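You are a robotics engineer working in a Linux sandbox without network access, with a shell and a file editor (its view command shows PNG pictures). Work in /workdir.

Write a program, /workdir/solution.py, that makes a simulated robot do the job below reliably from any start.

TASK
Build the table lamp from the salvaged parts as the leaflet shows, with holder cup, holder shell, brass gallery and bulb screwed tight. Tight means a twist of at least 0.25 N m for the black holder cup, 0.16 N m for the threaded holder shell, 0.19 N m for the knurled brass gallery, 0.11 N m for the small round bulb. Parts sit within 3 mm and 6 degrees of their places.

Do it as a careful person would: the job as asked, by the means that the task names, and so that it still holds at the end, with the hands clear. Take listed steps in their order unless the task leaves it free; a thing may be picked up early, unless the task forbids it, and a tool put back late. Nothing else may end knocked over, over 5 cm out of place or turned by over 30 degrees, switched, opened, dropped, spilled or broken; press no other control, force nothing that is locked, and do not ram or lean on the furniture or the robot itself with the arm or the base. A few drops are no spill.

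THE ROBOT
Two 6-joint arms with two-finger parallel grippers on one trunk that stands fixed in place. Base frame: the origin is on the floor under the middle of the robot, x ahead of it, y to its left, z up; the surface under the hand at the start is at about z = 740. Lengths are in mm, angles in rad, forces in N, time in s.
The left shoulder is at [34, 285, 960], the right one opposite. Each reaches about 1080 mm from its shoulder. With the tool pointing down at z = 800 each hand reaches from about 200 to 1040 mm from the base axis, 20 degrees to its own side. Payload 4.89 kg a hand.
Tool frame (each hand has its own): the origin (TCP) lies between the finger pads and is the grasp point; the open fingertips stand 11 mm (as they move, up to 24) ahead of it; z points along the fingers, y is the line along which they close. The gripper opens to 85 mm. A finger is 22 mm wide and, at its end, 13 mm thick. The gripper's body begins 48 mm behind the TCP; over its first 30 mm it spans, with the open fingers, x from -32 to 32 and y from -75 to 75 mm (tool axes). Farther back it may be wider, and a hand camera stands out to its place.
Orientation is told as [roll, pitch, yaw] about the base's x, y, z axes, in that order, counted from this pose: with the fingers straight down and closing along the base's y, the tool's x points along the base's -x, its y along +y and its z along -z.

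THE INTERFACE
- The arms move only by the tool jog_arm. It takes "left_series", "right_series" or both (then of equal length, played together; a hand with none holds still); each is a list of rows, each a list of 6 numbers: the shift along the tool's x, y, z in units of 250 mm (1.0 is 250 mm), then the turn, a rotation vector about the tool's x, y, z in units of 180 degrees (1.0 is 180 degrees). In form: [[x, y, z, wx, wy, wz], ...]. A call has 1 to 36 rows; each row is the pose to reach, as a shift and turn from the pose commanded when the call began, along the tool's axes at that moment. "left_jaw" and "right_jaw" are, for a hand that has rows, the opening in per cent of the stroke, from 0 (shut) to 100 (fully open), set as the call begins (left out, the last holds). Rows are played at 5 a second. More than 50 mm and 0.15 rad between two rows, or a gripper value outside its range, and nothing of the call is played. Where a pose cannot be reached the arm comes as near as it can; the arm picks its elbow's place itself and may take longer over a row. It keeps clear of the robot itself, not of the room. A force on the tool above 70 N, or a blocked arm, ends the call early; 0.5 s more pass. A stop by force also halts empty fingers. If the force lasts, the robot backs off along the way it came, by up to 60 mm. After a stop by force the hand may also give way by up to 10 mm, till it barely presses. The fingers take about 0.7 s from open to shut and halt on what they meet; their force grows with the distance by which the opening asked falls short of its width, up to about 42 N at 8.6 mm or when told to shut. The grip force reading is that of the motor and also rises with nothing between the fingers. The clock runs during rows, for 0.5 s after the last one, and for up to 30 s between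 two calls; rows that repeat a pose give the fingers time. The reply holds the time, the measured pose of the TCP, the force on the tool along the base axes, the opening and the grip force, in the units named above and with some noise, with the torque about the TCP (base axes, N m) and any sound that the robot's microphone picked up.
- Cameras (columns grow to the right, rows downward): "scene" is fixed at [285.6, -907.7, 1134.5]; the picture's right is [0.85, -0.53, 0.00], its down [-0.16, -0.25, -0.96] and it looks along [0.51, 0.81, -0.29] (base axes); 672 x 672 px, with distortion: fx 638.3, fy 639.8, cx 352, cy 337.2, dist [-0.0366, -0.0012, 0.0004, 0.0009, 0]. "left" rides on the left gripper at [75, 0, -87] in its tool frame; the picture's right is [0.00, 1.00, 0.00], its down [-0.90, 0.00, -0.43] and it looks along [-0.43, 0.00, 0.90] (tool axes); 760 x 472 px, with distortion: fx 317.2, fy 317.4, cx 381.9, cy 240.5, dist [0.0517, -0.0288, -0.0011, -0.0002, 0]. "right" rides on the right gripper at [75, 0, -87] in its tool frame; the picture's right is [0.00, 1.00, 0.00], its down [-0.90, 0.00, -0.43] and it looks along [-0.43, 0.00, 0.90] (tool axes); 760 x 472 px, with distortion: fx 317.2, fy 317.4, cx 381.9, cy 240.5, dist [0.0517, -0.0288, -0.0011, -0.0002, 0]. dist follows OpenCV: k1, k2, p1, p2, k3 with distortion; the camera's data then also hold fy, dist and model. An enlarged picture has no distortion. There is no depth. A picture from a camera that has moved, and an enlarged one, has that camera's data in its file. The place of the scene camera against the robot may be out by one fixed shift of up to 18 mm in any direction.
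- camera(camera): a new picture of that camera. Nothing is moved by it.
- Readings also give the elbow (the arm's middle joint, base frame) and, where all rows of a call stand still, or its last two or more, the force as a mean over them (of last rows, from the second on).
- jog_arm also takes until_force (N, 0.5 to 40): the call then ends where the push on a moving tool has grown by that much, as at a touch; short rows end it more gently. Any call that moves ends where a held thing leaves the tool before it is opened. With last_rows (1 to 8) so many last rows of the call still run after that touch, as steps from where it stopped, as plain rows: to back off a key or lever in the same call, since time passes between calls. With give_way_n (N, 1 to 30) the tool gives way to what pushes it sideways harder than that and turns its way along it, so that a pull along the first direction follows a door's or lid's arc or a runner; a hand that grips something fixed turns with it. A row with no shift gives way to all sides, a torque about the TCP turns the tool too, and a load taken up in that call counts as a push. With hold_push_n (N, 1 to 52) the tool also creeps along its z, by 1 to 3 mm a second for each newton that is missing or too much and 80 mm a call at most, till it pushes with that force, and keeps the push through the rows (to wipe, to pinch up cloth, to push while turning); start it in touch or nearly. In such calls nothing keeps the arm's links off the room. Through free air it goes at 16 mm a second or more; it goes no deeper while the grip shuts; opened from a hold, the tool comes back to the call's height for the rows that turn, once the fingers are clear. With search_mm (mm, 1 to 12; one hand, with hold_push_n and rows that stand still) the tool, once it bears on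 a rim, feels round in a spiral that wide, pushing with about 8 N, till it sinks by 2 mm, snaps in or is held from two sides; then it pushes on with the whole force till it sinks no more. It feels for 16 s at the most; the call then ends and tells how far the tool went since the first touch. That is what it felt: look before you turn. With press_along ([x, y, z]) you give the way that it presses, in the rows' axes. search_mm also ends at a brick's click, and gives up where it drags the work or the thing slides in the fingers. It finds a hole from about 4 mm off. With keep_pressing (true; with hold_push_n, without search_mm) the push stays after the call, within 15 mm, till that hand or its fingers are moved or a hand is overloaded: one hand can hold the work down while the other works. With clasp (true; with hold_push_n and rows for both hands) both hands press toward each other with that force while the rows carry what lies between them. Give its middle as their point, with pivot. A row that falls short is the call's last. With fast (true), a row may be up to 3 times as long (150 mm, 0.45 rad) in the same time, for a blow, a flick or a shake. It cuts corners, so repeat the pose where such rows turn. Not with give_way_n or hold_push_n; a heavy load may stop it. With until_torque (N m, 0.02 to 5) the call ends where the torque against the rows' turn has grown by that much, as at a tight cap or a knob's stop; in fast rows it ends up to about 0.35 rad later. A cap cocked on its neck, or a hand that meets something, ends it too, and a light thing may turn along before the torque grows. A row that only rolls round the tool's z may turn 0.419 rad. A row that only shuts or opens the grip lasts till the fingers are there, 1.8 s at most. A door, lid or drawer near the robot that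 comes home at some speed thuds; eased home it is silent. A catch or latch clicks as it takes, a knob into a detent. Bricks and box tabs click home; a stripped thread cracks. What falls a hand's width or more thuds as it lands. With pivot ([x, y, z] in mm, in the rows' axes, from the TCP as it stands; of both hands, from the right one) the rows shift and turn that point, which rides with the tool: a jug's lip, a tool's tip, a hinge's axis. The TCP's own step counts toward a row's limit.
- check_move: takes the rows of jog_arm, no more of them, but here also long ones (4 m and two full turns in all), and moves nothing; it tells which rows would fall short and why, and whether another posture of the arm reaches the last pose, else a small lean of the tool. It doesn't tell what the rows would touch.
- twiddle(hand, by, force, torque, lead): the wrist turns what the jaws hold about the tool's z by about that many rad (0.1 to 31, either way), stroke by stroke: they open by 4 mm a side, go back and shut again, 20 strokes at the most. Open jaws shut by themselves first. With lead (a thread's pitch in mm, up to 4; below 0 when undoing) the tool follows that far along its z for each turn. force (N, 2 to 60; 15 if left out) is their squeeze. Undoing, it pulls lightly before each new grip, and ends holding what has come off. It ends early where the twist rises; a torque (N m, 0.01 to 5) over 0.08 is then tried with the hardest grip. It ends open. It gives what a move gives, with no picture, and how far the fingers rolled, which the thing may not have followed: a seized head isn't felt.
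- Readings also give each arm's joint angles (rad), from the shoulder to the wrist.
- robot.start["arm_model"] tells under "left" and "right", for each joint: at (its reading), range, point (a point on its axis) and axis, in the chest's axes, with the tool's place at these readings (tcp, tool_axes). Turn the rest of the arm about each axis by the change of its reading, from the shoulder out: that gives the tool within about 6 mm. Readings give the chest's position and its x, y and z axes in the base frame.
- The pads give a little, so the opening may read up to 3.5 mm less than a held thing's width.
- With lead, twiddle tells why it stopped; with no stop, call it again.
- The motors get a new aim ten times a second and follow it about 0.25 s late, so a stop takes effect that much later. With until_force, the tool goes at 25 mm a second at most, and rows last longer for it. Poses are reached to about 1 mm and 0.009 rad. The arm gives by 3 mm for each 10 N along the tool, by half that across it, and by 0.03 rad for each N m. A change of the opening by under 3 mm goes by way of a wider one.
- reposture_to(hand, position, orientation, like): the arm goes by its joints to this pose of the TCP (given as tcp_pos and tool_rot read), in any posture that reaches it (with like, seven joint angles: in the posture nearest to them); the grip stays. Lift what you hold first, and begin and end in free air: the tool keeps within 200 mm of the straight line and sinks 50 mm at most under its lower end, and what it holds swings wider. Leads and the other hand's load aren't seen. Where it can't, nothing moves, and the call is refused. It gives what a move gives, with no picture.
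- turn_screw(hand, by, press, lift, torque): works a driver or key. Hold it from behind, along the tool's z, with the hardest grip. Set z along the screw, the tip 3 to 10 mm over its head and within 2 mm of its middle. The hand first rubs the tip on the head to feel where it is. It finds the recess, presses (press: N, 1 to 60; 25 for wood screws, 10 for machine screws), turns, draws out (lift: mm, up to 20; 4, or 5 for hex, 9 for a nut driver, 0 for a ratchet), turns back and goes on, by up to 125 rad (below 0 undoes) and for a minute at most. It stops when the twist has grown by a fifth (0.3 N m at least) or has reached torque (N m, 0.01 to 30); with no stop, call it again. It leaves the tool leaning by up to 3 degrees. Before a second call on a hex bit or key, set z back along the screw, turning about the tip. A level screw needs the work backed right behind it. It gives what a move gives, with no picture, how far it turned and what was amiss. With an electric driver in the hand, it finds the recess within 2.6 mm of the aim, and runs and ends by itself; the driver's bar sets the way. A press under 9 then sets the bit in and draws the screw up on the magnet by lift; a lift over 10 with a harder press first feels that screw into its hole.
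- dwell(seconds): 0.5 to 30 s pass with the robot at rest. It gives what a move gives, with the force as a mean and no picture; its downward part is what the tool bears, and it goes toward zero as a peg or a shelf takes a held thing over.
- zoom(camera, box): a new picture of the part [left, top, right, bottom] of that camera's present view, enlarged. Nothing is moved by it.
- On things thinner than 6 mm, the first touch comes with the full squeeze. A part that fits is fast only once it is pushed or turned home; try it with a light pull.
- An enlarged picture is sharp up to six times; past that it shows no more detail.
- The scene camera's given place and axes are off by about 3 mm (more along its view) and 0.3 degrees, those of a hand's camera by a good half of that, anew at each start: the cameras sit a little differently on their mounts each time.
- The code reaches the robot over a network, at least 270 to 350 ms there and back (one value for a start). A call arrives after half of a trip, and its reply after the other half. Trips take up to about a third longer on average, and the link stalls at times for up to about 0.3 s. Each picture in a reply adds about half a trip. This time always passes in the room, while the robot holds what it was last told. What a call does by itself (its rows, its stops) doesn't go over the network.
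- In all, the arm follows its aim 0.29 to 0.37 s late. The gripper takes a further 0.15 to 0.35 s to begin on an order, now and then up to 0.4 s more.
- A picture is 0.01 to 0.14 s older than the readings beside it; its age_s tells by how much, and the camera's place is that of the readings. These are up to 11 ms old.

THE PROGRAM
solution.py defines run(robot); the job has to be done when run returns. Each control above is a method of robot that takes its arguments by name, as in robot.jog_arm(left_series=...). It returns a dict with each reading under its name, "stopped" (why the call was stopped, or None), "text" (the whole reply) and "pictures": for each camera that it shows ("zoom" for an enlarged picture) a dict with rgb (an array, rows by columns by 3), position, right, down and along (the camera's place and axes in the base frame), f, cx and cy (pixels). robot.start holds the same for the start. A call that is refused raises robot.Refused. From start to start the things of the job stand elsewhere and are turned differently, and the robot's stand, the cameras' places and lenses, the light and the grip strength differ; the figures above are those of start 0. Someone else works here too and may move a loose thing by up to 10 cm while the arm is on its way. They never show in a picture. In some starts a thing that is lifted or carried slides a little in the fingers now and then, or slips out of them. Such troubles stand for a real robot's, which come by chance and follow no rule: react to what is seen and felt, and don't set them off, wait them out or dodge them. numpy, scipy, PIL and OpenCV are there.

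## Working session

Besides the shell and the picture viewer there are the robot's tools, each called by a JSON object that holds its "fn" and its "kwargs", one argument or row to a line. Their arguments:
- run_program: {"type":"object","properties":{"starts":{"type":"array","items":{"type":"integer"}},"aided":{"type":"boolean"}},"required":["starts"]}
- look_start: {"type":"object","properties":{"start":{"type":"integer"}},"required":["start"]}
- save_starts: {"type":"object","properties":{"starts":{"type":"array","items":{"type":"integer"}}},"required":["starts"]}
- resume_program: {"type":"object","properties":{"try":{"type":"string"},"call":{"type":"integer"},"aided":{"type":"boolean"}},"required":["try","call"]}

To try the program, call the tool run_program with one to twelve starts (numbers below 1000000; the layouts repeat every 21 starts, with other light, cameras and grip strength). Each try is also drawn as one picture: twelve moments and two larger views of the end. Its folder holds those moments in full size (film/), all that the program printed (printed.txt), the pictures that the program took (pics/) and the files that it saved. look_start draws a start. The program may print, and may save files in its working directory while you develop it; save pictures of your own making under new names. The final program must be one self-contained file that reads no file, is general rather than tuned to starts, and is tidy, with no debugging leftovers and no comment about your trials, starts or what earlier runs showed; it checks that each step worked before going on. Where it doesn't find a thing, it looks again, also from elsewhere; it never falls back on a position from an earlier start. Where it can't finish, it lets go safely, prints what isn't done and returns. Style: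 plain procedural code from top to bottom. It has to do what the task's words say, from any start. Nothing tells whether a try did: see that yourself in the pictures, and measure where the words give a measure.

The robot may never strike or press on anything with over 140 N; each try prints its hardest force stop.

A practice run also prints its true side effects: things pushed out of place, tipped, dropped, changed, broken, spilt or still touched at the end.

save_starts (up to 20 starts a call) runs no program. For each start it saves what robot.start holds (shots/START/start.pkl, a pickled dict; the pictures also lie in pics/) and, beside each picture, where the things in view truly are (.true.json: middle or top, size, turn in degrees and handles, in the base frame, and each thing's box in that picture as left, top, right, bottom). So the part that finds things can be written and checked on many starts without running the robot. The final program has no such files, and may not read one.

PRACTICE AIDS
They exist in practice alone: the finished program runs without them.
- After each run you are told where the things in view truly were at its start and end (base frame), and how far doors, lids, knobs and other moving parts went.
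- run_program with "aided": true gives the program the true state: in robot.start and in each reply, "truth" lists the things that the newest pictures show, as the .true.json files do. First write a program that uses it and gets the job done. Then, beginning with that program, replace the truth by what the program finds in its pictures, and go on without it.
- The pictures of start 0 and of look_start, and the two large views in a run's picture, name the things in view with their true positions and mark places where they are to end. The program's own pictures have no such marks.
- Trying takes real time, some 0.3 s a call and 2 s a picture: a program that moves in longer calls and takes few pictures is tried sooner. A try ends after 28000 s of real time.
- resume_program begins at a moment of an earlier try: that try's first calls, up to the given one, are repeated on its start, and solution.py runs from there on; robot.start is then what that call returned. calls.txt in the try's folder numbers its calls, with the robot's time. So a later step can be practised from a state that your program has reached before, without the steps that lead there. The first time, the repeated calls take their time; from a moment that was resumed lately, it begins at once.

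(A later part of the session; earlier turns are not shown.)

View /workdir/pics/ends21.png

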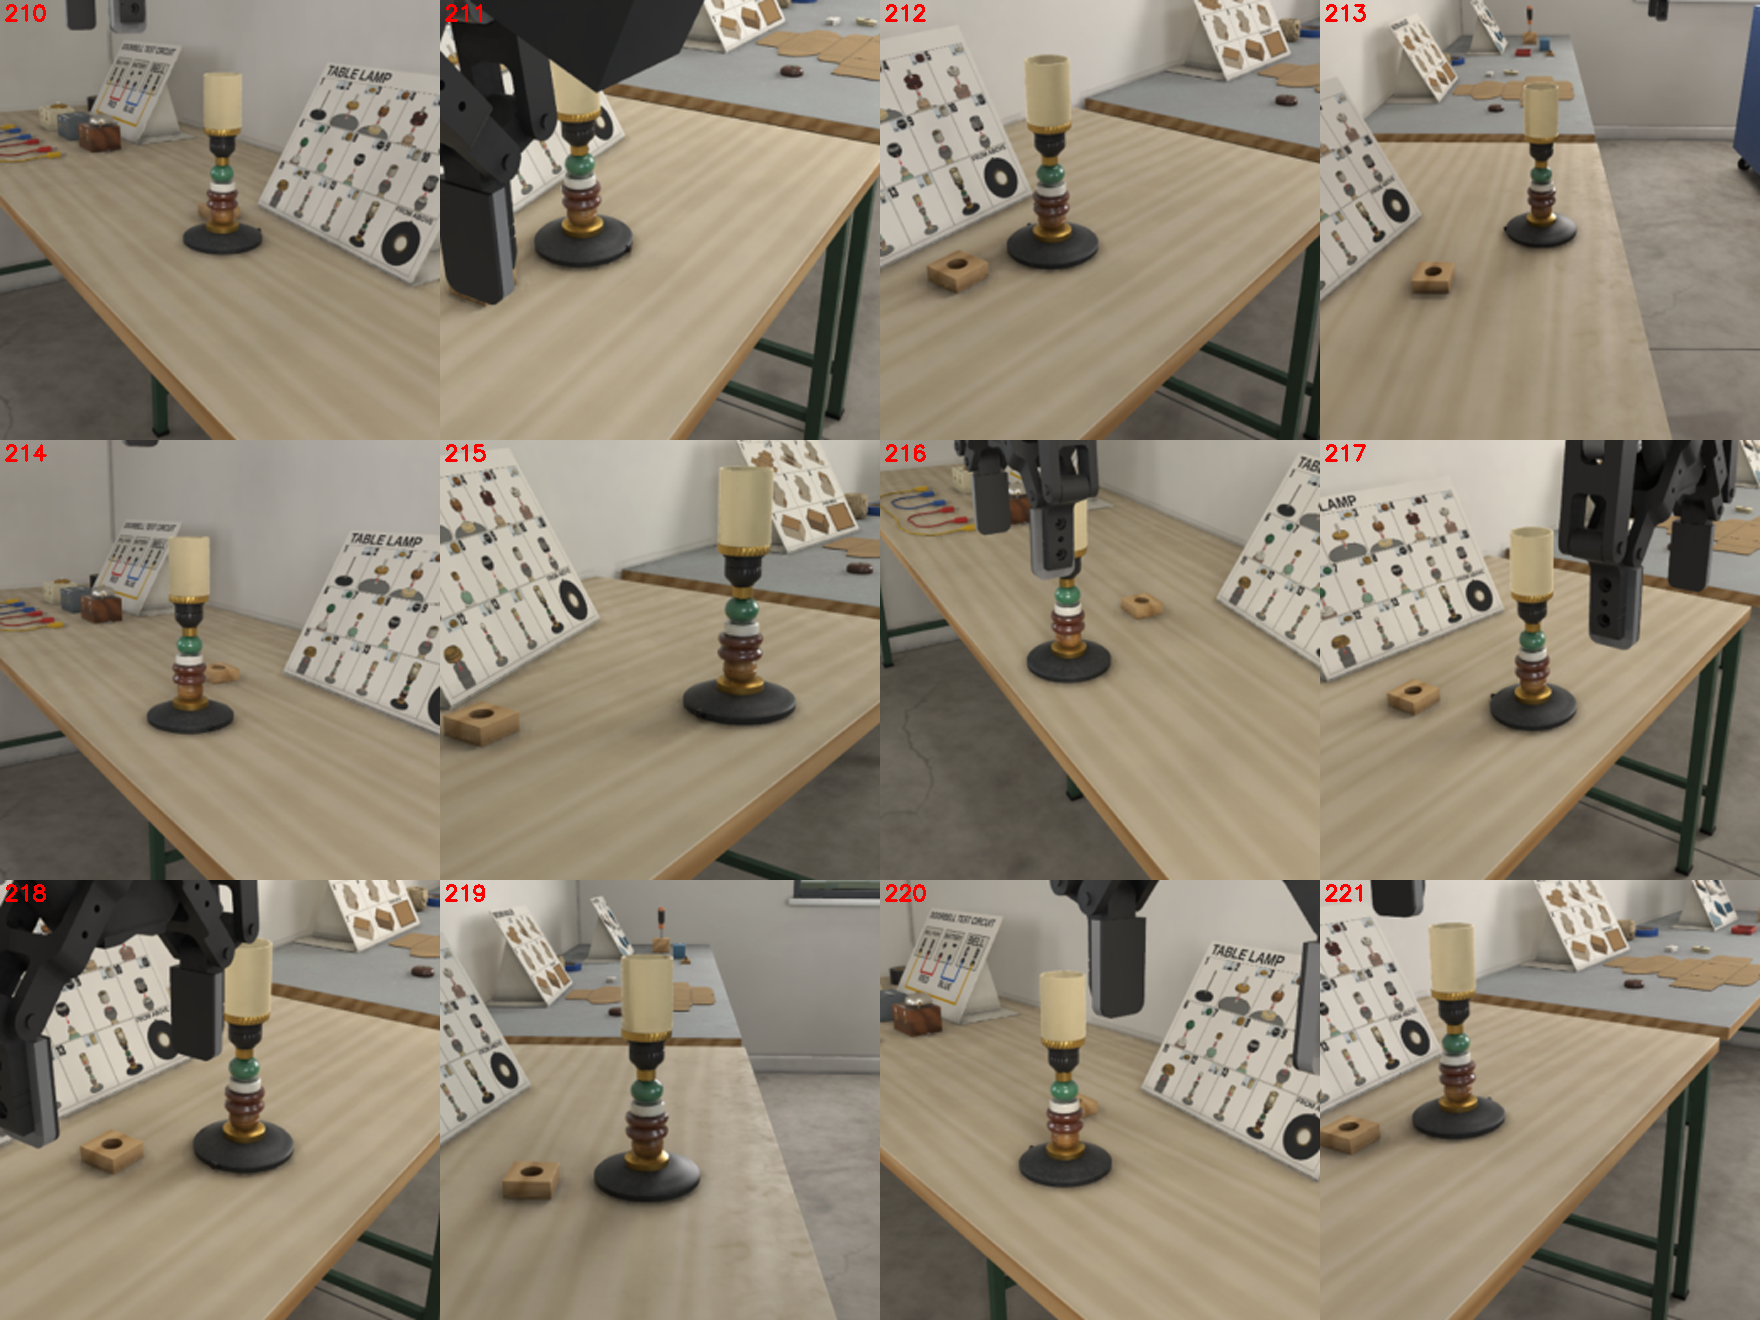

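{"fn": "run_program", "kwargs": {
  "starts": [222,223,224,225,226,227,228,229,230,4205,4210,4219]
}}

```text
start 222: the program ran to its end; ended at 922 s after 486 calls; force stops 0; side effects: none; picture: runs/022_start222/film.png
truly, at the start (base frame, mm): cast iron lamp base middle [750.0, -246.0, 816.0], turned -96.0 degrees; brass foot cup middle [974.0, 221.0, 746.0], turned -167.0 degrees; turned oak barrel middle [896.0, -503.0, 752.0], turned 45.0 degrees; brown reel insulator middle [710.0, 343.0, 754.0], turned 19.0 degrees; white porcelain disc middle [938.0, -370.0, 747.0], turned 46.0 degrees; green glazed ball middle [739.0, 99.0, 754.0], turned 119.0 degrees; brass neck sleeve middle [813.0, 132.0, 747.0], turned -81.0 degrees; porcelain holder insert middle [916.0, -196.0, 753.0], turned 17.0 degrees; cream glass shade middle [879.0, -30.0, 780.0], turned 16.0 degrees; black holder cup middle [698.0, -3.0, 754.0], turned -134.0 degrees; threaded holder shell middle [804.0, 226.0, 759.0], turned -17.0 degrees; knurled brass gallery middle [698.0, -392.0, 748.0], turned -171.0 degrees; small round bulb middle [725.0, -86.0, 776.0], turned 94.0 degrees; wooden bulb stand middle [930.0, 90.0, 751.0], turned -90.0 degrees
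truly, at the end (base frame, mm): cast iron lamp base middle [750.0, -246.0, 816.0], turned -96.0 degrees; brass foot cup middle [749.0, -246.0, 768.0], turned -76.0 degrees; turned oak barrel middle [749.0, -245.0, 786.0], turned 40.0 degrees; brown reel insulator middle [748.0, -246.0, 812.0], turned 99.0 degrees; white porcelain disc middle [749.0, -246.0, 833.0], turned 46.0 degrees; green glazed ball middle [748.0, -246.0, 854.0], turned 119.0 degrees; brass neck sleeve middle [749.0, -245.0, 875.0], turned -90.0 degrees; cream glass shade middle [748.0, -247.0, 969.0], turned 17.0 degrees; black holder cup middle [748.0, -246.0, 896.0], turned -177.0 degrees; threaded holder shell middle [748.0, -246.0, 923.0], turned -44.0 degrees; knurled brass gallery middle [748.0, -246.0, 927.0], turned -12.0 degrees; small round bulb middle [748.0, -246.0, 957.0], turned 88.0 degrees
The holder cup is screwed home; the twist reads 0.29 N m.
The shell is screwed home; the twist reads 0.25 N m.
The gallery is screwed home; the twist reads 0.28 N m.
The bulb is screwed home; the twist reads 0.14 N m.
The lamp is built.

start 223: the program ran to its end; ended at 1139 s after 541 calls; force stops 0; side effects: none; picture: runs/022_start223/film.png
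truly, at the start (base frame, mm): cast iron lamp base middle [692.0, -70.0, 816.0], turned -90.0 degrees; brass foot cup middle [578.0, -194.0, 746.0], turned 171.0 degrees; turned oak barrel middle [896.0, -204.0, 752.0], turned -107.0 degrees; brown reel insulator middle [824.0, -62.0, 754.0], turned 115.0 degrees; white porcelain disc middle [627.0, 107.0, 747.0], turned 51.0 degrees; green glazed ball middle [751.0, 147.0, 754.0], turned 127.0 degrees; brass neck sleeve middle [604.0, 47.0, 747.0], turned 61.0 degrees; porcelain holder insert middle [653.0, -174.0, 753.0], turned -84.0 degrees; cream glass shade middle [737.0, -229.0, 780.0], turned -24.0 degrees; black holder cup middle [619.0, -303.0, 754.0], turned 80.0 degrees; threaded holder shell middle [793.0, 319.0, 759.0], turned -110.0 degrees; knurled brass gallery middle [672.0, -435.0, 748.0], turned -13.0 degrees; small round bulb middle [823.0, 197.0, 776.0], turned 2.0 degrees; wooden bulb stand middle [830.0, 90.0, 751.0], turned -90.0 degrees
truly, at the end (base frame, mm): cast iron lamp base middle [692.0, -69.0, 816.0], turned -90.0 degrees; brass foot cup middle [690.0, -70.0, 768.0], turned 169.0 degrees; turned oak barrel middle [691.0, -70.0, 786.0], turned -102.0 degrees; brown reel insulator middle [691.0, -70.0, 812.0], turned 121.0 degrees; white porcelain disc middle [690.0, -69.0, 833.0], turned 51.0 degrees; green glazed ball middle [690.0, -70.0, 854.0], turned 133.0 degrees; brass neck sleeve middle [690.0, -69.0, 875.0], turned 61.0 degrees; cream glass shade middle [690.0, -69.0, 969.0], turned -24.0 degrees; black holder cup middle [690.0, -69.0, 896.0], turned 39.0 degrees; threaded holder shell middle [690.0, -69.0, 923.0], turned -126.0 degrees; knurled brass gallery middle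 [690.0, -69.0, 927.0], turned 153.0 degrees; small round bulb middle [690.0, -69.0, 957.0], turned 2.0 degrees
Trying again: the foot cup slipped out of the fingers
The holder cup is screwed home; the twist reads 0.29 N m.
The shell is screwed home; the twist reads 0.26 N m.
The gallery is screwed home; the twist reads 0.27 N m.
The bulb is screwed home; the twist reads 0.19 N m.
The lamp is built.

start 224: the program ran to its end; ended at 1179 s after 567 calls; force stops 0; side effects: none; picture: runs/022_start224/film.png
truly, at the start (base frame, mm): cast iron lamp base middle [757.0, -26.0, 816.0], turned -176.0 degrees; brass foot cup middle [703.0, 227.0, 746.0], turned 62.0 degrees; turned oak barrel middle [777.0, -193.0, 752.0], turned -90.0 degrees; brown reel insulator middle [607.0, 28.0, 754.0], turned -56.0 degrees; white porcelain disc middle [909.0, 2.0, 747.0], turned -98.0 degrees; green glazed ball middle [819.0, 312.0, 754.0], turned 16.0 degrees; brass neck sleeve middle [756.0, 82.0, 747.0], turned -63.0 degrees; porcelain holder insert middle [637.0, -396.0, 753.0], turned 131.0 degrees; cream glass shade middle [898.0, -134.0, 780.0], turned 42.0 degrees; black holder cup middle [642.0, -98.0, 754.0], turned -121.0 degrees; threaded holder shell middle [623.0, 174.0, 759.0], turned -95.0 degrees; knurled brass gallery middle [688.0, -246.0, 748.0], turned -48.0 degrees; small round bulb middle [739.0, 341.0, 776.0], turned -103.0 degrees; wooden bulb stand middle [880.0, 140.0, 751.0], turned -90.0 degrees
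truly, at the end (base frame, mm): cast iron lamp base middle [757.0, -26.0, 816.0], turned -176.0 degrees; brass foot cup middle [756.0, -24.0, 768.0], turned -31.0 degrees; turned oak barrel middle [757.0, -24.0, 786.0], turned -69.0 degrees; brown reel insulator middle [757.0, -25.0, 812.0], turned -57.0 degrees; white porcelain disc middle [756.0, -24.0, 833.0], turned -99.0 degrees; green glazed ball middle [757.0, -24.0, 854.0], turned 16.0 degrees; brass neck sleeve middle [757.0, -25.0, 875.0], turned -63.0 degrees; cream glass shade middle [757.0, -24.0, 969.0], turned 42.0 degrees; black holder cup middle [756.0, -24.0, 896.0], turned 176.0 degrees; threaded holder shell middle [756.0, -24.0, 923.0], turned -117.0 degrees; knurled brass gallery middle [756.0, -24.0, 927.0], turned 114.0 degrees; small round bulb middle [756.0, -24.0, 957.0], turned -109.0 degrees
Trying again: the foot cup slipped out of the fingers
The holder cup is screwed home; the twist reads 0.34 N m.
The shell is screwed home; the twist reads 0.29 N m.
The gallery is screwed home; the twist reads 0.29 N m.
The bulb is screwed home; the twist reads 0.15 N m.
The lamp is built.

start 225: the program ran to its end; ended at 911 s after 446 calls; force stops 0; side effects: none; picture: runs/022_start225/film.png
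truly, at the start (base frame, mm): cast iron lamp base middle [721.0, -15.0, 816.0], turned 93.0 degrees; brass foot cup middle [771.0, 132.0, 746.0], turned 11.0 degrees; turned oak barrel middle [939.0, -145.0, 752.0], turned -13.0 degrees; brown reel insulator middle [694.0, 357.0, 754.0], turned 162.0 degrees; white porcelain disc middle [909.0, -55.0, 747.0], turned 108.0 degrees; green glazed ball middle [852.0, 81.0, 754.0], turned -32.0 degrees; brass neck sleeve middle [872.0, 210.0, 747.0], turned -170.0 degrees; porcelain holder insert middle [721.0, -266.0, 753.0], turned -48.0 degrees; cream glass shade middle [919.0, -265.0, 780.0], turned 100.0 degrees; black holder cup middle [835.0, -38.0, 754.0], turned -55.0 degrees; threaded holder shell middle [734.0, 220.0, 759.0], turned -40.0 degrees; knurled brass gallery middle [808.0, -341.0, 748.0], turned 134.0 degrees; small round bulb middle [858.0, 153.0, 776.0], turned 78.0 degrees
truly, at the end (base frame, mm): cast iron lamp base middle [721.0, -15.0, 816.0], turned 93.0 degrees; brass foot cup middle [724.0, -14.0, 768.0], turned 11.0 degrees; turned oak barrel middle [723.0, -16.0, 786.0], turned -12.0 degrees; brown reel insulator middle [724.0, -15.0, 812.0], turned -137.0 degrees; white porcelain disc middle [724.0, -15.0, 833.0], turned 108.0 degrees; green glazed ball middle [724.0, -15.0, 854.0], turned -32.0 degrees; brass neck sleeve middle [723.0, -15.0, 875.0], turned -170.0 degrees; cream glass shade middle [724.0, -14.0, 969.0], turned 100.0 degrees; black holder cup middle [723.0, -15.0, 896.0], turned -112.0 degrees; threaded holder shell middle [723.0, -15.0, 923.0], turned -56.0 degrees; knurled brass gallery middle [723.0, -15.0, 927.0], turned -60.0 degrees; small round bulb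 middle [723.0, -15.0, 957.0], turned 74.0 degrees
The holder cup is screwed home; the twist reads 0.29 N m.
The shell is screwed home; the twist reads 0.24 N m.
The gallery is screwed home; the twist reads 0.25 N m.
The bulb is screwed home; the twist reads 0.20 N m.
The lamp is built.

start 226: the program ran to its end; ended at 1120 s after 567 calls; force stops 0; side effects: none; picture: runs/022_start226/film.png
truly, at the start (base frame, mm): cast iron lamp base middle [881.0, -97.0, 816.0], turned 33.0 degrees; brass foot cup middle [871.0, 288.0, 746.0], turned -91.0 degrees; turned oak barrel middle [795.0, -427.0, 752.0], turned -175.0 degrees; brown reel insulator middle [746.0, 68.0, 754.0], turned -58.0 degrees; white porcelain disc middle [791.0, -310.0, 747.0], turned -8.0 degrees; green glazed ball middle [808.0, 181.0, 754.0], turned 63.0 degrees; brass neck sleeve middle [931.0, 223.0, 747.0], turned 155.0 degrees; porcelain holder insert middle [1091.0, -368.0, 753.0], turned 161.0 degrees; cream glass shade middle [854.0, -537.0, 780.0], turned 43.0 degrees; black holder cup middle [738.0, -65.0, 754.0], turned -86.0 degrees; threaded holder shell middle [733.0, 253.0, 759.0], turned -66.0 degrees; knurled brass gallery middle [970.0, -256.0, 748.0], turned -90.0 degrees; small round bulb middle [982.0, 134.0, 776.0], turned 139.0 degrees
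truly, at the end (base frame, mm): cast iron lamp base middle [844.0, -136.0, 816.0], turned 34.0 degrees; brass foot cup middle [844.0, -138.0, 768.0], turned -85.0 degrees; turned oak barrel middle [845.0, -138.0, 786.0], turned 179.0 degrees; brown reel insulator middle [844.0, -138.0, 812.0], turned -64.0 degrees; white porcelain disc middle [844.0, -138.0, 833.0], turned -13.0 degrees; green glazed ball middle [845.0, -138.0, 854.0], turned 58.0 degrees; brass neck sleeve middle [845.0, -138.0, 875.0], turned 163.0 degrees; cream glass shade middle [844.0, -138.0, 969.0], turned 43.0 degrees; black holder cup middle [845.0, -138.0, 896.0], turned -135.0 degrees; threaded holder shell middle [845.0, -138.0, 923.0], turned -83.0 degrees; knurled brass gallery middle [845.0, -138.0, 927.0], turned 74.0 degrees; small round bulb middle [845.0, -138.0, 957.0], turned 135.0 degrees
Trying again: the base slipped out of the fingers
The holder cup is screwed home; the twist reads 0.34 N m.
The shell is screwed home; the twist reads 0.28 N m.
The gallery is screwed home; the twist reads 0.32 N m.
The bulb is screwed home; the twist reads 0.18 N m.
The lamp is built.

start 227: the program ran to its end; ended at 999 s after 495 calls; force stops 0; side effects: none; picture: runs/022_start227/film.png
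truly, at the start (base frame, mm): cast iron lamp base middle [766.0, -178.0, 816.0], turned -43.0 degrees; brass foot cup middle [711.0, 278.0, 746.0], turned -14.0 degrees; turned oak barrel middle [664.0, -388.0, 752.0], turned -62.0 degrees; brown reel insulator middle [776.0, 4.0, 754.0], turned 47.0 degrees; white porcelain disc middle [1037.0, -355.0, 747.0], turned 168.0 degrees; green glazed ball middle [678.0, 97.0, 754.0], turned 35.0 degrees; brass neck sleeve middle [804.0, 154.0, 747.0], turned -58.0 degrees; porcelain holder insert middle [727.0, -311.0, 753.0], turned -80.0 degrees; cream glass shade middle [869.0, -342.0, 780.0], turned 0.0 degrees; black holder cup middle [924.0, -218.0, 754.0], turned 128.0 degrees; threaded holder shell middle [863.0, 338.0, 759.0], turned 122.0 degrees; knurled brass gallery middle [740.0, -433.0, 748.0], turned -173.0 degrees; small round bulb middle [937.0, 68.0, 776.0], turned -144.0 degrees
truly, at the end (base frame, mm): cast iron lamp base middle [766.0, -178.0, 816.0], turned -43.0 degrees; brass foot cup middle [764.0, -179.0, 768.0], turned -14.0 degrees; turned oak barrel middle [764.0, -179.0, 786.0], turned -73.0 degrees; brown reel insulator middle [765.0, -180.0, 812.0], turned 46.0 degrees; white porcelain disc middle [765.0, -179.0, 833.0], turned 166.0 degrees; green glazed ball middle [765.0, -180.0, 854.0], turned 34.0 degrees; brass neck sleeve middle [765.0, -180.0, 875.0], turned -21.0 degrees; cream glass shade middle [765.0, -179.0, 969.0], turned 0.0 degrees; black holder cup middle [765.0, -180.0, 896.0], turned 92.0 degrees; threaded holder shell middle [765.0, -180.0, 923.0], turned 131.0 degrees; knurled brass gallery middle [765.0, -180.0, 927.0], turned -4.0 degrees; small round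 bulb middle [765.0, -180.0, 957.0], turned -156.0 degrees
The holder cup is screwed home; the twist reads 0.33 N m.
The shell is screwed home; the twist reads 0.28 N m.
The gallery is screwed home; the twist reads 0.30 N m.
The bulb is screwed home; the twist reads 0.19 N m.
The lamp is built.

start 228: the program ran to its end; ended at 1055 s after 516 calls; force stops 0; side effects: none; picture: runs/022_start228/film.png
truly, at the start (base frame, mm): cast iron lamp base middle [795.0, -144.0, 816.0], turned -128.0 degrees; brass foot cup middle [741.0, 39.0, 746.0], turned -141.0 degrees; turned oak barrel middle [839.0, -299.0, 752.0], turned -154.0 degrees; brown reel insulator middle [834.0, 162.0, 754.0], turned -19.0 degrees; white porcelain disc middle [782.0, -445.0, 747.0], turned -44.0 degrees; green glazed ball middle [888.0, 4.0, 754.0], turned 168.0 degrees; brass neck sleeve middle [838.0, 10.0, 747.0], turned 175.0 degrees; porcelain holder insert middle [741.0, -510.0, 753.0], turned -96.0 degrees; cream glass shade middle [966.0, -426.0, 780.0], turned 80.0 degrees; black holder cup middle [716.0, -303.0, 754.0], turned -109.0 degrees; threaded holder shell middle [780.0, 278.0, 759.0], turned 84.0 degrees; knurled brass gallery middle [868.0, -417.0, 748.0], turned -126.0 degrees; small round bulb middle [1029.0, -107.0, 776.0], turned -80.0 degrees
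truly, at the end (base frame, mm): cast iron lamp base middle [795.0, -144.0, 816.0], turned -128.0 degrees; brass foot cup middle [794.0, -143.0, 768.0], turned -142.0 degrees; turned oak barrel middle [794.0, -143.0, 786.0], turned -155.0 degrees; brown reel insulator middle [794.0, -143.0, 812.0], turned -19.0 degrees; white porcelain disc middle [794.0, -143.0, 833.0], turned -38.0 degrees; green glazed ball middle [793.0, -142.0, 854.0], turned 168.0 degrees; brass neck sleeve middle [794.0, -143.0, 875.0], turned 175.0 degrees; cream glass shade middle [794.0, -143.0, 969.0], turned 80.0 degrees; black holder cup middle [794.0, -143.0, 896.0], turned -140.0 degrees; threaded holder shell middle [794.0, -143.0, 923.0], turned 136.0 degrees; knurled brass gallery middle [794.0, -143.0, 927.0], turned 45.0 degrees; small round bulb middle [794.0, -143.0, 957.0], turned -79.0 degrees
Trying again: the foot cup slipped out of the fingers
The holder cup is screwed home; the twist reads 0.29 N m.
The shell is screwed home; the twist reads 0.29 N m.
The gallery is screwed home; the twist reads 0.32 N m.
The bulb is screwed home; the twist reads 0.16 N m.
The lamp is built.

start 229: the program ran to its end; ended at 1150 s after 531 calls; force stops 0; side effects: none; picture: runs/022_start229/film.png
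truly, at the start (base frame, mm): cast iron lamp base middle [696.0, -45.0, 816.0], turned 3.0 degrees; brass foot cup middle [674.0, -245.0, 746.0], turned -108.0 degrees; turned oak barrel middle [947.0, -57.0, 752.0], turned 127.0 degrees; brown reel insulator middle [870.0, -68.0, 754.0], turned -73.0 degrees; white porcelain disc middle [749.0, -462.0, 747.0], turned 10.0 degrees; green glazed ball middle [805.0, 71.0, 754.0], turned 157.0 degrees; brass neck sleeve middle [991.0, 140.0, 747.0], turned -83.0 degrees; porcelain holder insert middle [737.0, -173.0, 753.0], turned -50.0 degrees; cream glass shade middle [885.0, -174.0, 780.0], turned 80.0 degrees; black holder cup middle [864.0, -265.0, 754.0], turned -91.0 degrees; threaded holder shell middle [862.0, 228.0, 759.0], turned 102.0 degrees; knurled brass gallery middle [780.0, -335.0, 748.0], turned 109.0 degrees; small round bulb middle [701.0, 71.0, 776.0], turned 155.0 degrees
truly, at the end (base frame, mm): cast iron lamp base middle [696.0, -44.0, 816.0], turned 3.0 degrees; brass foot cup middle [696.0, -45.0, 768.0], turned -109.0 degrees; turned oak barrel middle [697.0, -46.0, 786.0], turned 138.0 degrees; brown reel insulator middle [696.0, -46.0, 812.0], turned -74.0 degrees; white porcelain disc middle [695.0, -45.0, 833.0], turned 13.0 degrees; green glazed ball middle [696.0, -46.0, 854.0], turned 157.0 degrees; brass neck sleeve middle [696.0, -46.0, 875.0], turned -83.0 degrees; cream glass shade middle [695.0, -46.0, 969.0], turned 89.0 degrees; black holder cup middle [696.0, -46.0, 896.0], turned -142.0 degrees; threaded holder shell middle [696.0, -46.0, 923.0], turned 80.0 degrees; knurled brass gallery middle [696.0, -46.0, 927.0], turned -97.0 degrees; small round bulb middle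 [696.0, -46.0, 957.0], turned 145.0 degrees
The holder cup is screwed home; the twist reads 0.34 N m.
The shell is screwed home; the twist reads 0.23 N m.
The gallery is screwed home; the twist reads 0.32 N m.
The bulb is screwed home; the twist reads 0.18 N m.
Trying again: the shade slipped out of the fingers
The lamp is built.

start 230: the program ran to its end; ended at 944 s after 496 calls; force stops 0; side effects: none; picture: runs/022_start230/film.png
truly, at the start (base frame, mm): cast iron lamp base middle [702.0, -142.0, 816.0], turned -176.0 degrees; brass foot cup middle [589.0, 44.0, 746.0], turned -138.0 degrees; turned oak barrel middle [751.0, -331.0, 752.0], turned -145.0 degrees; brown reel insulator middle [747.0, 153.0, 754.0], turned -53.0 degrees; white porcelain disc middle [671.0, 50.0, 747.0], turned -25.0 degrees; green glazed ball middle [867.0, -50.0, 754.0], turned -148.0 degrees; brass neck sleeve middle [573.0, 230.0, 747.0], turned -52.0 degrees; porcelain holder insert middle [845.0, -260.0, 753.0], turned -19.0 degrees; cream glass shade middle [872.0, -132.0, 780.0], turned 104.0 degrees; black holder cup middle [589.0, -199.0, 754.0], turned -78.0 degrees; threaded holder shell middle [801.0, 246.0, 759.0], turned -67.0 degrees; knurled brass gallery middle [866.0, -335.0, 748.0], turned 78.0 degrees; small round bulb middle [778.0, -26.0, 776.0], turned 88.0 degrees; wooden bulb stand middle [830.0, 90.0, 751.0], turned -90.0 degrees
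truly, at the end (base frame, mm): cast iron lamp base middle [702.0, -142.0, 816.0], turned -176.0 degrees; brass foot cup middle [702.0, -140.0, 768.0], turned -138.0 degrees; turned oak barrel middle [701.0, -139.0, 786.0], turned -146.0 degrees; brown reel insulator middle [701.0, -139.0, 812.0], turned -73.0 degrees; white porcelain disc middle [702.0, -139.0, 833.0], turned -24.0 degrees; green glazed ball middle [701.0, -140.0, 854.0], turned -147.0 degrees; brass neck sleeve middle [702.0, -140.0, 875.0], turned -51.0 degrees; cream glass shade middle [702.0, -139.0, 969.0], turned 104.0 degrees; black holder cup middle [702.0, -140.0, 896.0], turned -106.0 degrees; threaded holder shell middle [702.0, -140.0, 923.0], turned -70.0 degrees; knurled brass gallery middle [702.0, -140.0, 927.0], turned -111.0 degrees; small round bulb middle [702.0, -140.0, 957.0], turned 88.0 degrees
The holder cup is screwed home; the twist reads 0.38 N m.
The shell is screwed home; the twist reads 0.27 N m.
The gallery is screwed home; the twist reads 0.32 N m.
The bulb is screwed home; the twist reads 0.22 N m.
The lamp is built.

start 4205: the program ran to its end; ended at 2011 s after 911 calls; force stops 0; side effects: none; picture: runs/022_start4205/film.png
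truly, at the start (base frame, mm): cast iron lamp base middle [854.0, 57.0, 816.0], turned -10.0 degrees; brass foot cup middle [851.0, 322.0, 746.0], turned 125.0 degrees; turned oak barrel middle [841.0, -173.0, 752.0], turned -110.0 degrees; brown reel insulator middle [634.0, 414.0, 754.0], turned -46.0 degrees; white porcelain disc middle [667.0, -149.0, 747.0], turned 23.0 degrees; green glazed ball middle [738.0, 71.0, 754.0], turned 90.0 degrees; brass neck sleeve middle [692.0, 324.0, 747.0], turned 124.0 degrees; porcelain holder insert middle [597.0, -18.0, 753.0], turned 64.0 degrees; cream glass shade middle [709.0, -308.0, 780.0], turned -50.0 degrees; black holder cup middle [916.0, -78.0, 754.0], turned -162.0 degrees; threaded holder shell middle [675.0, 146.0, 759.0], turned -170.0 degrees; knurled brass gallery middle [818.0, -93.0, 748.0], turned 13.0 degrees; small round bulb middle [693.0, 253.0, 776.0], turned 27.0 degrees
truly, at the end (base frame, mm): cast iron lamp base middle [813.0, 31.0, 816.0], turned -15.0 degrees; brass foot cup middle [812.0, 29.0, 768.0], turned 120.0 degrees; turned oak barrel middle [813.0, 29.0, 786.0], turned -93.0 degrees; brown reel insulator middle [812.0, 29.0, 812.0], turned -40.0 degrees; white porcelain disc middle [812.0, 29.0, 833.0], turned 18.0 degrees; green glazed ball middle [813.0, 30.0, 854.0], turned 79.0 degrees; brass neck sleeve middle [813.0, 30.0, 875.0], turned 119.0 degrees; cream glass shade middle [813.0, 29.0, 969.0], turned -51.0 degrees; black holder cup middle [813.0, 30.0, 896.0], turned 165.0 degrees; threaded holder shell middle [813.0, 30.0, 923.0], turned -179.0 degrees; knurled brass gallery middle [813.0, 30.0, 927.0], turned 163.0 degrees; small round bulb middle [813.0,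 30.0, 957.0], turned 26.0 degrees
Trying again: the base slipped out of the fingers
Trying again: the base slipped out of the fingers
Trying again: the base slipped out of the fingers
Trying again: the base slipped out of the fingers
Trying again: the base slipped out of the fingers
Trying again: the base slipped out of the fingers
Trying again: the base slipped out of the fingers
Trying again: the base slipped out of the fingers
Trying again: the base slipped out of the fingers
The holder cup is screwed home; the twist reads 0.36 N m.
The shell is screwed home; the twist reads 0.30 N m.
The gallery is screwed home; the twist reads 0.31 N m.
The bulb is screwed home; the twist reads 0.20 N m.
The lamp is built.

start 4210: the program ran to its end; ended at 979 s after 498 calls; force stops 0; side effects: none; picture: runs/022_start4210/film.png
truly, at the start (base frame, mm): cast iron lamp base middle [823.0, 47.0, 816.0], turned 11.0 degrees; brass foot cup middle [652.0, 117.0, 746.0], turned -104.0 degrees; turned oak barrel middle [680.0, -168.0, 752.0], turned 87.0 degrees; brown reel insulator middle [835.0, 185.0, 754.0], turned -137.0 degrees; white porcelain disc middle [807.0, -301.0, 747.0], turned -53.0 degrees; green glazed ball middle [739.0, 245.0, 754.0], turned 178.0 degrees; brass neck sleeve middle [888.0, 314.0, 747.0], turned -148.0 degrees; porcelain holder insert middle [718.0, -245.0, 753.0], turned -2.0 degrees; cream glass shade middle [890.0, -278.0, 780.0], turned -65.0 degrees; black holder cup middle [914.0, -86.0, 754.0], turned 29.0 degrees; threaded holder shell middle [680.0, 355.0, 759.0], turned 73.0 degrees; knurled brass gallery middle [695.0, -19.0, 748.0], turned -75.0 degrees; small round bulb middle [966.0, 92.0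, 776.0], turned 138.0 degrees
truly, at the end (base frame, mm): cast iron lamp base middle [799.0, 41.0, 816.0], turned 12.0 degrees; brass foot cup middle [799.0, 39.0, 768.0], turned -43.0 degrees; turned oak barrel middle [799.0, 39.0, 786.0], turned 97.0 degrees; brown reel insulator middle [800.0, 39.0, 812.0], turned -136.0 degrees; white porcelain disc middle [800.0, 39.0, 833.0], turned -48.0 degrees; green glazed ball middle [800.0, 39.0, 854.0], turned 178.0 degrees; brass neck sleeve middle [799.0, 39.0, 875.0], turned -148.0 degrees; cream glass shade middle [799.0, 39.0, 969.0], turned -74.0 degrees; black holder cup middle [799.0, 39.0, 896.0], turned -5.0 degrees; threaded holder shell middle [799.0, 39.0, 923.0], turned 64.0 degrees; knurled brass gallery middle [799.0, 39.0, 927.0], turned 97.0 degrees; small round bulb middle [799.0, 39.0, 957.0], turned 138.0 degrees
The holder cup is screwed home; the twist reads 0.34 N m.
The shell is screwed home; the twist reads 0.29 N m.
The gallery is screwed home; the twist reads 0.31 N m.
The bulb is screwed home; the twist reads 0.18 N m.
The lamp is built.

start 4219: the program ran to its end; ended at 921 s after 477 calls; force stops 0; side effects: none; picture: runs/022_start4219/film.png
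truly, at the start (base frame, mm): cast iron lamp base middle [696.0, -45.0, 816.0], turned 3.0 degrees; brass foot cup middle [674.0, -245.0, 746.0], turned -108.0 degrees; turned oak barrel middle [947.0, -57.0, 752.0], turned 127.0 degrees; brown reel insulator middle [870.0, -68.0, 754.0], turned -73.0 degrees; white porcelain disc middle [749.0, -462.0, 747.0], turned 10.0 degrees; green glazed ball middle [805.0, 71.0, 754.0], turned 157.0 degrees; brass neck sleeve middle [991.0, 140.0, 747.0], turned -83.0 degrees; porcelain holder insert middle [737.0, -173.0, 753.0], turned -50.0 degrees; cream glass shade middle [885.0, -174.0, 780.0], turned 80.0 degrees; black holder cup middle [864.0, -265.0, 754.0], turned -91.0 degrees; threaded holder shell middle [862.0, 228.0, 759.0], turned 102.0 degrees; knurled brass gallery middle [780.0, -335.0, 748.0], turned 109.0 degrees; small round bulb middle [701.0, 71.0, 776.0], turned 155.0 degrees; wooden bulb stand middle [930.0, 90.0, 751.0], turned -90.0 degrees
truly, at the end (base frame, mm): cast iron lamp base middle [696.0, -45.0, 816.0], turned 3.0 degrees; brass foot cup middle [697.0, -47.0, 768.0], turned -109.0 degrees; turned oak barrel middle [696.0, -47.0, 786.0], turned 138.0 degrees; brown reel insulator middle [696.0, -47.0, 812.0], turned -72.0 degrees; white porcelain disc middle [696.0, -46.0, 833.0], turned 11.0 degrees; green glazed ball middle [696.0, -47.0, 854.0], turned 158.0 degrees; brass neck sleeve middle [695.0, -47.0, 875.0], turned -81.0 degrees; cream glass shade middle [696.0, -47.0, 969.0], turned 80.0 degrees; black holder cup middle [696.0, -47.0, 896.0], turned -130.0 degrees; threaded holder shell middle [696.0, -47.0, 923.0], turned 88.0 degrees; knurled brass gallery middle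 [696.0, -47.0, 927.0], turned -81.0 degrees; small round bulb middle [696.0, -47.0, 957.0], turned 153.0 degrees
The holder cup is screwed home; the twist reads 0.33 N m.
The shell is screwed home; the twist reads 0.26 N m.
The gallery is screwed home; the twist reads 0.28 N m.
The bulb is screwed home; the twist reads 0.17 N m.
The lamp is built.
```

```bash
cd /workdir && sed -n 25,75p runs/022_start4205/calls.txt | cut -c1-260; for f in runs/0*/log.txt; do if grep -q "pick_up (.*, base" $f; then echo "== $f"; awk '/> close_on \(.*, base/{p=1} p{print} /< shift|EXC/{p=0}' $f | grep -vE "fit |^ *[0-9.]+ +[<>] " | cut -c1-150 | head -14; fi; done | head -150
```

```text
25 57.0 s camera
26 60.3 s jog_arm
27 60.6 s camera
28 95.8 s jog_arm
29 97.0 s jog_arm
30 101.5 s jog_arm
31 101.8 s camera
32 103.4 s jog_arm
33 103.8 s zoom
34 105.1 s jog_arm
35 108.1 s jog_arm
36 109.3 s jog_arm
37 111.1 s jog_arm
38 112.6 s jog_arm
39 114.6 s jog_arm
40 116.2 s jog_arm
41 117.4 s jog_arm
42 118.7 s jog_arm
43 119.9 s jog_arm
44 124.9 s jog_arm
45 126.4 s jog_arm
46 126.7 s camera
47 130.3 s jog_arm
48 130.7 s camera
49 134.5 s jog_arm
50 134.9 s camera
51 140.2 s jog_arm
52 141.4 s jog_arm
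53 141.7 s camera
54 145.0 s jog_arm
55 145.3 s camera
56 150.7 s jog_arm
57 151.9 s jog_arm
58 157.0 s jog_arm
59 158.5 s jog_arm
60 158.8 s camera
61 162.5 s jog_arm
62 162.8 s camera
63 166.4 s jog_arm
64 166.8 s camera
65 172.1 s jog_arm
66 173.3 s jog_arm
67 173.6 s camera
68 176.9 s jog_arm
69 177.3 s camera
70 194.5 s jog_arm
71 195.8 s jog_arm
72 200.3 s jog_arm
73 200.6 s camera
74 202.2 s jog_arm
75 202.5 s zoom
== runs/014_start26/log.txt
== runs/014_start28/log.txt
== runs/014_start37/log.txt
== runs/016_start112/log.txt
 579.8          #231 l 2 until_force=8 [ 853.2   94.7  879.1 -120.1    0.1] F [-0.5 -0.6  0. ] Tz 0.0 gap 27.4  
 581.0          #232 l 1  [ 854.3   95.   876.4 -120.1   -0.3] F [-0.1  0.5 -0.7] Tz 0.01 gap 27.4  
 582.3          #233 l 1  [ 853.1   95.5  876.1 -119.7    0.2] F [-0.4  0.4  0. ] Tz 0.0 gap 27.4  
 584.6          #234 l 1 left_jaw=0.0 [ 853.8   95.1  876.1 -119.8    0.1] F [ 2.9 -1.7  1.2] Tz -0.02 gap 9.6  
 586.2         #235 l 2  [ 852.9   95.1  888.8 -119.8    0. ] F [  0.    0.6 -15.7] Tz 0.0 gap 9.6  
 586.2           T base [853.   94.6 753. ] tilt 0 yaw -78.0  inhand [ 1.   1.8 59.8]
 588.4         #236 l 4  [ 800.4   39.9  892.8 -119.8   -0.1] F [  0.   -0.8 -16. ] Tz 0.01 gap 9.6  
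 588.4           T base [800.   38.9 751. ] tilt 2 yaw -86.0  inhand [ 0.1  2.  62.8]
 590.9         #237 l 9 until_force=6 [ 800.6   41.   879.2 -120.3    0.3] F [  1.5   0.2 -13.8] Tz -0.01 gap 9.6 ose now lies on the row's line, as f
 590.9           T base [801.   40.9 740. ] tilt 0 yaw -86.0  inhand [ 0.9  1.8 63.2]
 592.6          #238 l 1 left_jaw=25.41 [ 800.9   40.9  879.2 -120.3    0.2] F [-0.3  0.6 -0.5] Tz -0.02 gap 21.2  
 594.1          #239 l 2  [ 800.1   40.7  917.8 -120.3    0.2] F [-0.9  0.7  0.8] Tz -0.01 gap 21.2  
== runs/018_start121/log.txt
 100.5          #32 r 2 until_force=8 [ 878.9 -103.6  876.8 -129.9   34.9] F [0.5 0.  0.4] Tz -0.01 gap 27.3  
 101.6          #33 r 1  [ 877.9 -102.7  873.4 -130.3   35.4] F [0.1 0.7 0.6] Tz 0.02 gap 27.3  
 102.8          #34 r 1  [ 879.7 -102.7  874.5 -129.8   34.9] F [-0.3  1.2 -0.3] Tz 0.03 gap 27.3  
 104.5          #35 r 1 right_jaw=0.0 [ 879.2 -102.3  874.1 -129.8   34.9] F [-1.3  1.9  0.2] Tz 0.01 gap 9.7  
 106.0         #36 r 2  [ 880.2 -102.3  885.4 -129.8   34.7] F [ -1.    0.5 -17.7] Tz 0.01 gap 9.7  
 106.0           T base [883.2 -99.6 750. ] tilt 0 yaw 36.0  inhand [-29.6  -1.3  50.5]
 107.8         #37 r 4  [ 837.3 -142.8  892.5 -130.    35. ] F [  0.4   1.3 -15.8] Tz -0.02 gap 9.7  
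 107.8           T base [ 842.3 -136.6  749. ] tilt 6 yaw 39.0  inhand [-27.9  -2.4  54.3]
 110.2         #38 r 9 until_force=6 [ 837.4 -144.   878.4 -130.    35.1] F [  1.6   1.9 -11.5] Tz -0.02 gap 9.7 ose now lies on the row's line, as fa
 110.2           T base [ 840.3 -140.6  740. ] tilt 0 yaw 39.0  inhand [-31.9  -2.1  53.8]
 111.8          #39 r 1 right_jaw=25.41 [ 836.4 -144.2  878.8 -130.1   35.1] F [0.3 0.2 0.6] Tz 0.01 gap 21.1  
 113.4          #40 r 3  [ 819.9 -164.4  915.  -130.1   35.1] F [ 0.2 -0.2  0.1] Tz 0.01 gap 21.1  
 114.6          #41 r 1  [ 819.  -163.6  917.1 -130.1   35.1] F [-0.9 -0.5 -0.7] Tz 0.0 gap 21.1  
== runs/018_start131/log.txt
 179.7          #65 l 2 until_force=8 [854.5  57.  878.1   0.1  -0.1] F [-0.3  0.  -0.1] Tz 0.01 gap 27.7  
 180.8          #66 l 1  [853.1  55.7 875.7   0.1   0.3] F [ 0.1 -0.3  0. ] Tz -0.03 gap 27.7  
 182.7          #67 l 1 left_jaw=0.0 [853.1  55.6 875.9   0.1   0.3] F [-0.5 -0.2  0.6] Tz -0.03 gap 9.6  
 184.3         #68 l 2  [853.   54.3 892.6   0.1   0.3] F [ -0.5   0.5 -15.6] Tz -0.01 gap 9.6  
 184.3           T base [853.7  54.  756. ] tilt 0 yaw -10.0  inhand [-1.3  2.  60.6]
 187.3         #69 l 9  [698.6 -37.1 889.5  -0.4   0. ] F [ -1.1   0.1 -15.6] Tz 0.01 gap 9.6  
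 187.3           T base [700.6 -37.  744. ] tilt 1 yaw -11.0  inhand [-2.4  1.9 67.5]
 189.0         #70 l 8 until_force=6 [699.8 -39.4 884.   -0.4   0. ] F [  1.1   0.  -15.8] Tz -0.03 gap 9.6 ose now lies on the row's line, as far alo
 189.0           T base [700.6 -39.  740. ] tilt 0 yaw -12.0  inhand [-1.2  2.2 68. ]
 190.5          #71 l 1 left_jaw=25.41 [699.2 -40.  884.6   0.1  -0. ] F [-0.3  1.  -0.5] Tz 0.01 gap 21.2  
 191.7          #72 l 2  [698.4 -39.  917.5   0.1  -0. ] F [-0.3 -1.   0.6] Tz 0.03 gap 21.2  
== runs/020_start142/log.txt
  98.1          #32 r 2 until_force=8 [ 879.4 -101.6  874.1 -130.    35. ] F [ 0.3 -0.6  0.1] Tz -0.01 gap 27.3  
  99.2          #33 r 1  [ 879.4 -103.   873.9 -130.    35. ] F [0.8 0.5 0.6] Tz -0.01 gap 27.3  
 100.9          #34 r 1 right_jaw=0.0 [ 879.  -102.6  873.8 -130.1   35. ] F [-2.9  1.2  0.1] Tz -0.05 gap 9.7  
 102.3         #35 r 2  [ 879.9 -103.8  884.2 -130.1   34.7] F [  1.7  -0.4 -13.4] Tz 0.04 gap 9.7  
 102.3           T base [ 883.3 -100.6  740. ] tilt 0 yaw 39.0  inhand [-34.7  -1.7  58.9]
 104.2         #36 r 4  [ 836.9 -143.2  929.8 -130.1   35.2] F [  0.9   0.7 -16. ] Tz -0.02 gap 9.7  
 104.2           T base [ 843.3 -134.6  758. ] tilt 5 yaw 39.0 
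 105.2         #37 r 20 until_force=6 [ 836.9 -144.3  932.7 -130.    35.5] F [ 0.4 -0.8  0. ] Tz 0.0 gap 0.0 ng left the tool; the commanded pose is n
 105.2           T base [ 838.3 -146.6  740. ] tilt 0 yaw 39.0 
 105.2     EXC RuntimeError('the base slipped out of the fingers') 
```

```bash
cd /workdir && cp -r src src_v5 && cat dev/t6.py; grep -n "ROD_TOP" src/*.py
```

```text
# planner on the surveyed layouts, with the real clutter; with a number: that many random layouts on each table
import tv
from tv import *
reading.update(left_tcp_pos=[480,480,1100],right_tcp_pos=[480,-480,1100],left_tool_rot=[0,0,0],right_tool_rot=[0,0,0],left_finger_gap=85,right_finger_gap=85)
P={h:parking(h) for h in HANDS}; tv.pose_of=lambda h:P[h].copy()
def go(hand,*poses,jaws=None,**k):
    for p in steps_through([P[hand],*poses],20)[::2]:
        if load.get('hand')==hand and p[0]<front[0]: out.append('OFFTABLE'); break
    P[hand]=unwound(hand,poses[-1]); 
    if jaws: reading[hand+'_finger_gap']=jaws
    return False
def set_jaws(hand,gap): reading[hand+'_finger_gap']=gap or PARTS[cur[0]]['width']
cur=[0]; front=[0]
def still(name,view): cur[0]=name; return True
def lower():
    P[load['hand']][2]-=load_spot()[2]-TABLE-PARTS[load['name']]['seat']; out.append('%s:%s%d'%(load['name'][:4],load['hand'][0],load['tilt'])); return True
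_sd=tv.set_down
def set_down(places):
    n=load['name']; old=load_spot(); t='<%s %s%d'%(n,load['hand'][0],load['tilt']); _sd(places); out.append(t+' %s>'%(spots[n]-old)[:2].round())
tv.go=go; tv.set_jaws=set_jaws; tv.still_there=still; tv.look=lambda *a:0; tv.measure_load=lambda:0; tv.lower_onto_lamp=lower; tv.set_down=set_down
tv.stand_up=lambda n:doubtful.discard(n)
tv.tool_of=lambda h:(P[h][:3].copy(),tool_axes(P[h])); tv.fit_outline=lambda n,v,s,*a,**k:(s,1); tv.survey=lambda o:0
def screw(name):
    m,hand=plan_screwing(name,spots['base']); part=PARTS[name]
    over = holding_pose(grip_offset(name,0), spots["base"] + UP * (part["rest"] + height(name) + 12 - part["tips"][0]), 0, 0); over[3] = 160 - arm_at(hand, over)[1]
    travel(hand,over); out.append('(%s%.0f)'%(hand[0],m))
    if m<0: raise LookupError('screw')
tv.screw_tight=screw; tv.seen_on_lamp=lambda n:True
def cell_of(spot): return tuple(np.clip(np.round((spot[:2] - GRID[0, 0]) / CELL), 0, np.array(GRID.shape[:2]) - 1).astype(int))
N=int(sys.argv[1]); rng=np.random.default_rng(int(sys.argv[2]))
for s in map(int,sys.argv[3:]):
    if s in STARTS: V,T=load_survey(s); calibrate_cameras(V,dict(T))
    else: D=loadrun([d for d in sorted(glob.glob('../runs/01[34]_*')) if int(d.split('start')[1])%21==s][-1]); V=[vw(p) for p in D['pics'][:10]]; T={NAMES[k]:tspot(t) for k,t in truth(s).items() if k in NAMES}
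    spots.clear(); spots.update(T); map_clutter(V); front[0]=GRID[(table_room>0).any(1).argmax(),0,0]-16
    for k in range(N+1):
        spots.clear(); built.clear(); load.clear(); out=[]; t=time.time()
        if k==0: spots.update(T)
        else:
            spots['base']=T['base']
            for n in list(PARTS)[1:]:
                while 1:
                    p=np.array([rng.uniform(front[0]+35,front[0]+400),T['base'][1]+rng.uniform(-450,450),TABLE])
                    if table_room[cell_of(p)]>radius(n)+5 and all(np.linalg.norm(p-q)>radius(n)+radius(m)+32 for m,q in spots.items()) and np.hypot(p[0]-34,abs(p[1])-285)<1080: break
                spots[n]=p
        for h in HANDS: P[h]=parking(h)
        try:
            for n in list(PARTS)[1:]: tv.fit(n)
        except Exception as e: out.append('FAIL %r %s'%(e,spots.get(n)))
        print(s,k,' '.join(o for o in out if N==0 or o[0] in '<FO'),'%.0fs'%(time.time()-t),flush=True)
src/a_parts.py:63:ROD_TOP = 152
src/e_plan.py:48:    return max(100, (ROD_TOP if name == "base" else height(name)) + 35) - PARTS[name]["tips"][0]
src/e_plan.py:61:    return max([ROD_TOP] + [top_on_lamp(name) for name in stacked()])
src/e_plan.py:69:        found.append((*spots["base"][:2], 5, TABLE + ROD_TOP))
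src/g_task.py:144:    near = (ROD_TOP if name == "base" else height(name)) + 10 - PARTS[name]["tips"][bool(tilt)]
src/g_task.py:201:    let_go(hand, name, TABLE + (ROD_TOP if name == "base" else height(name)))
```

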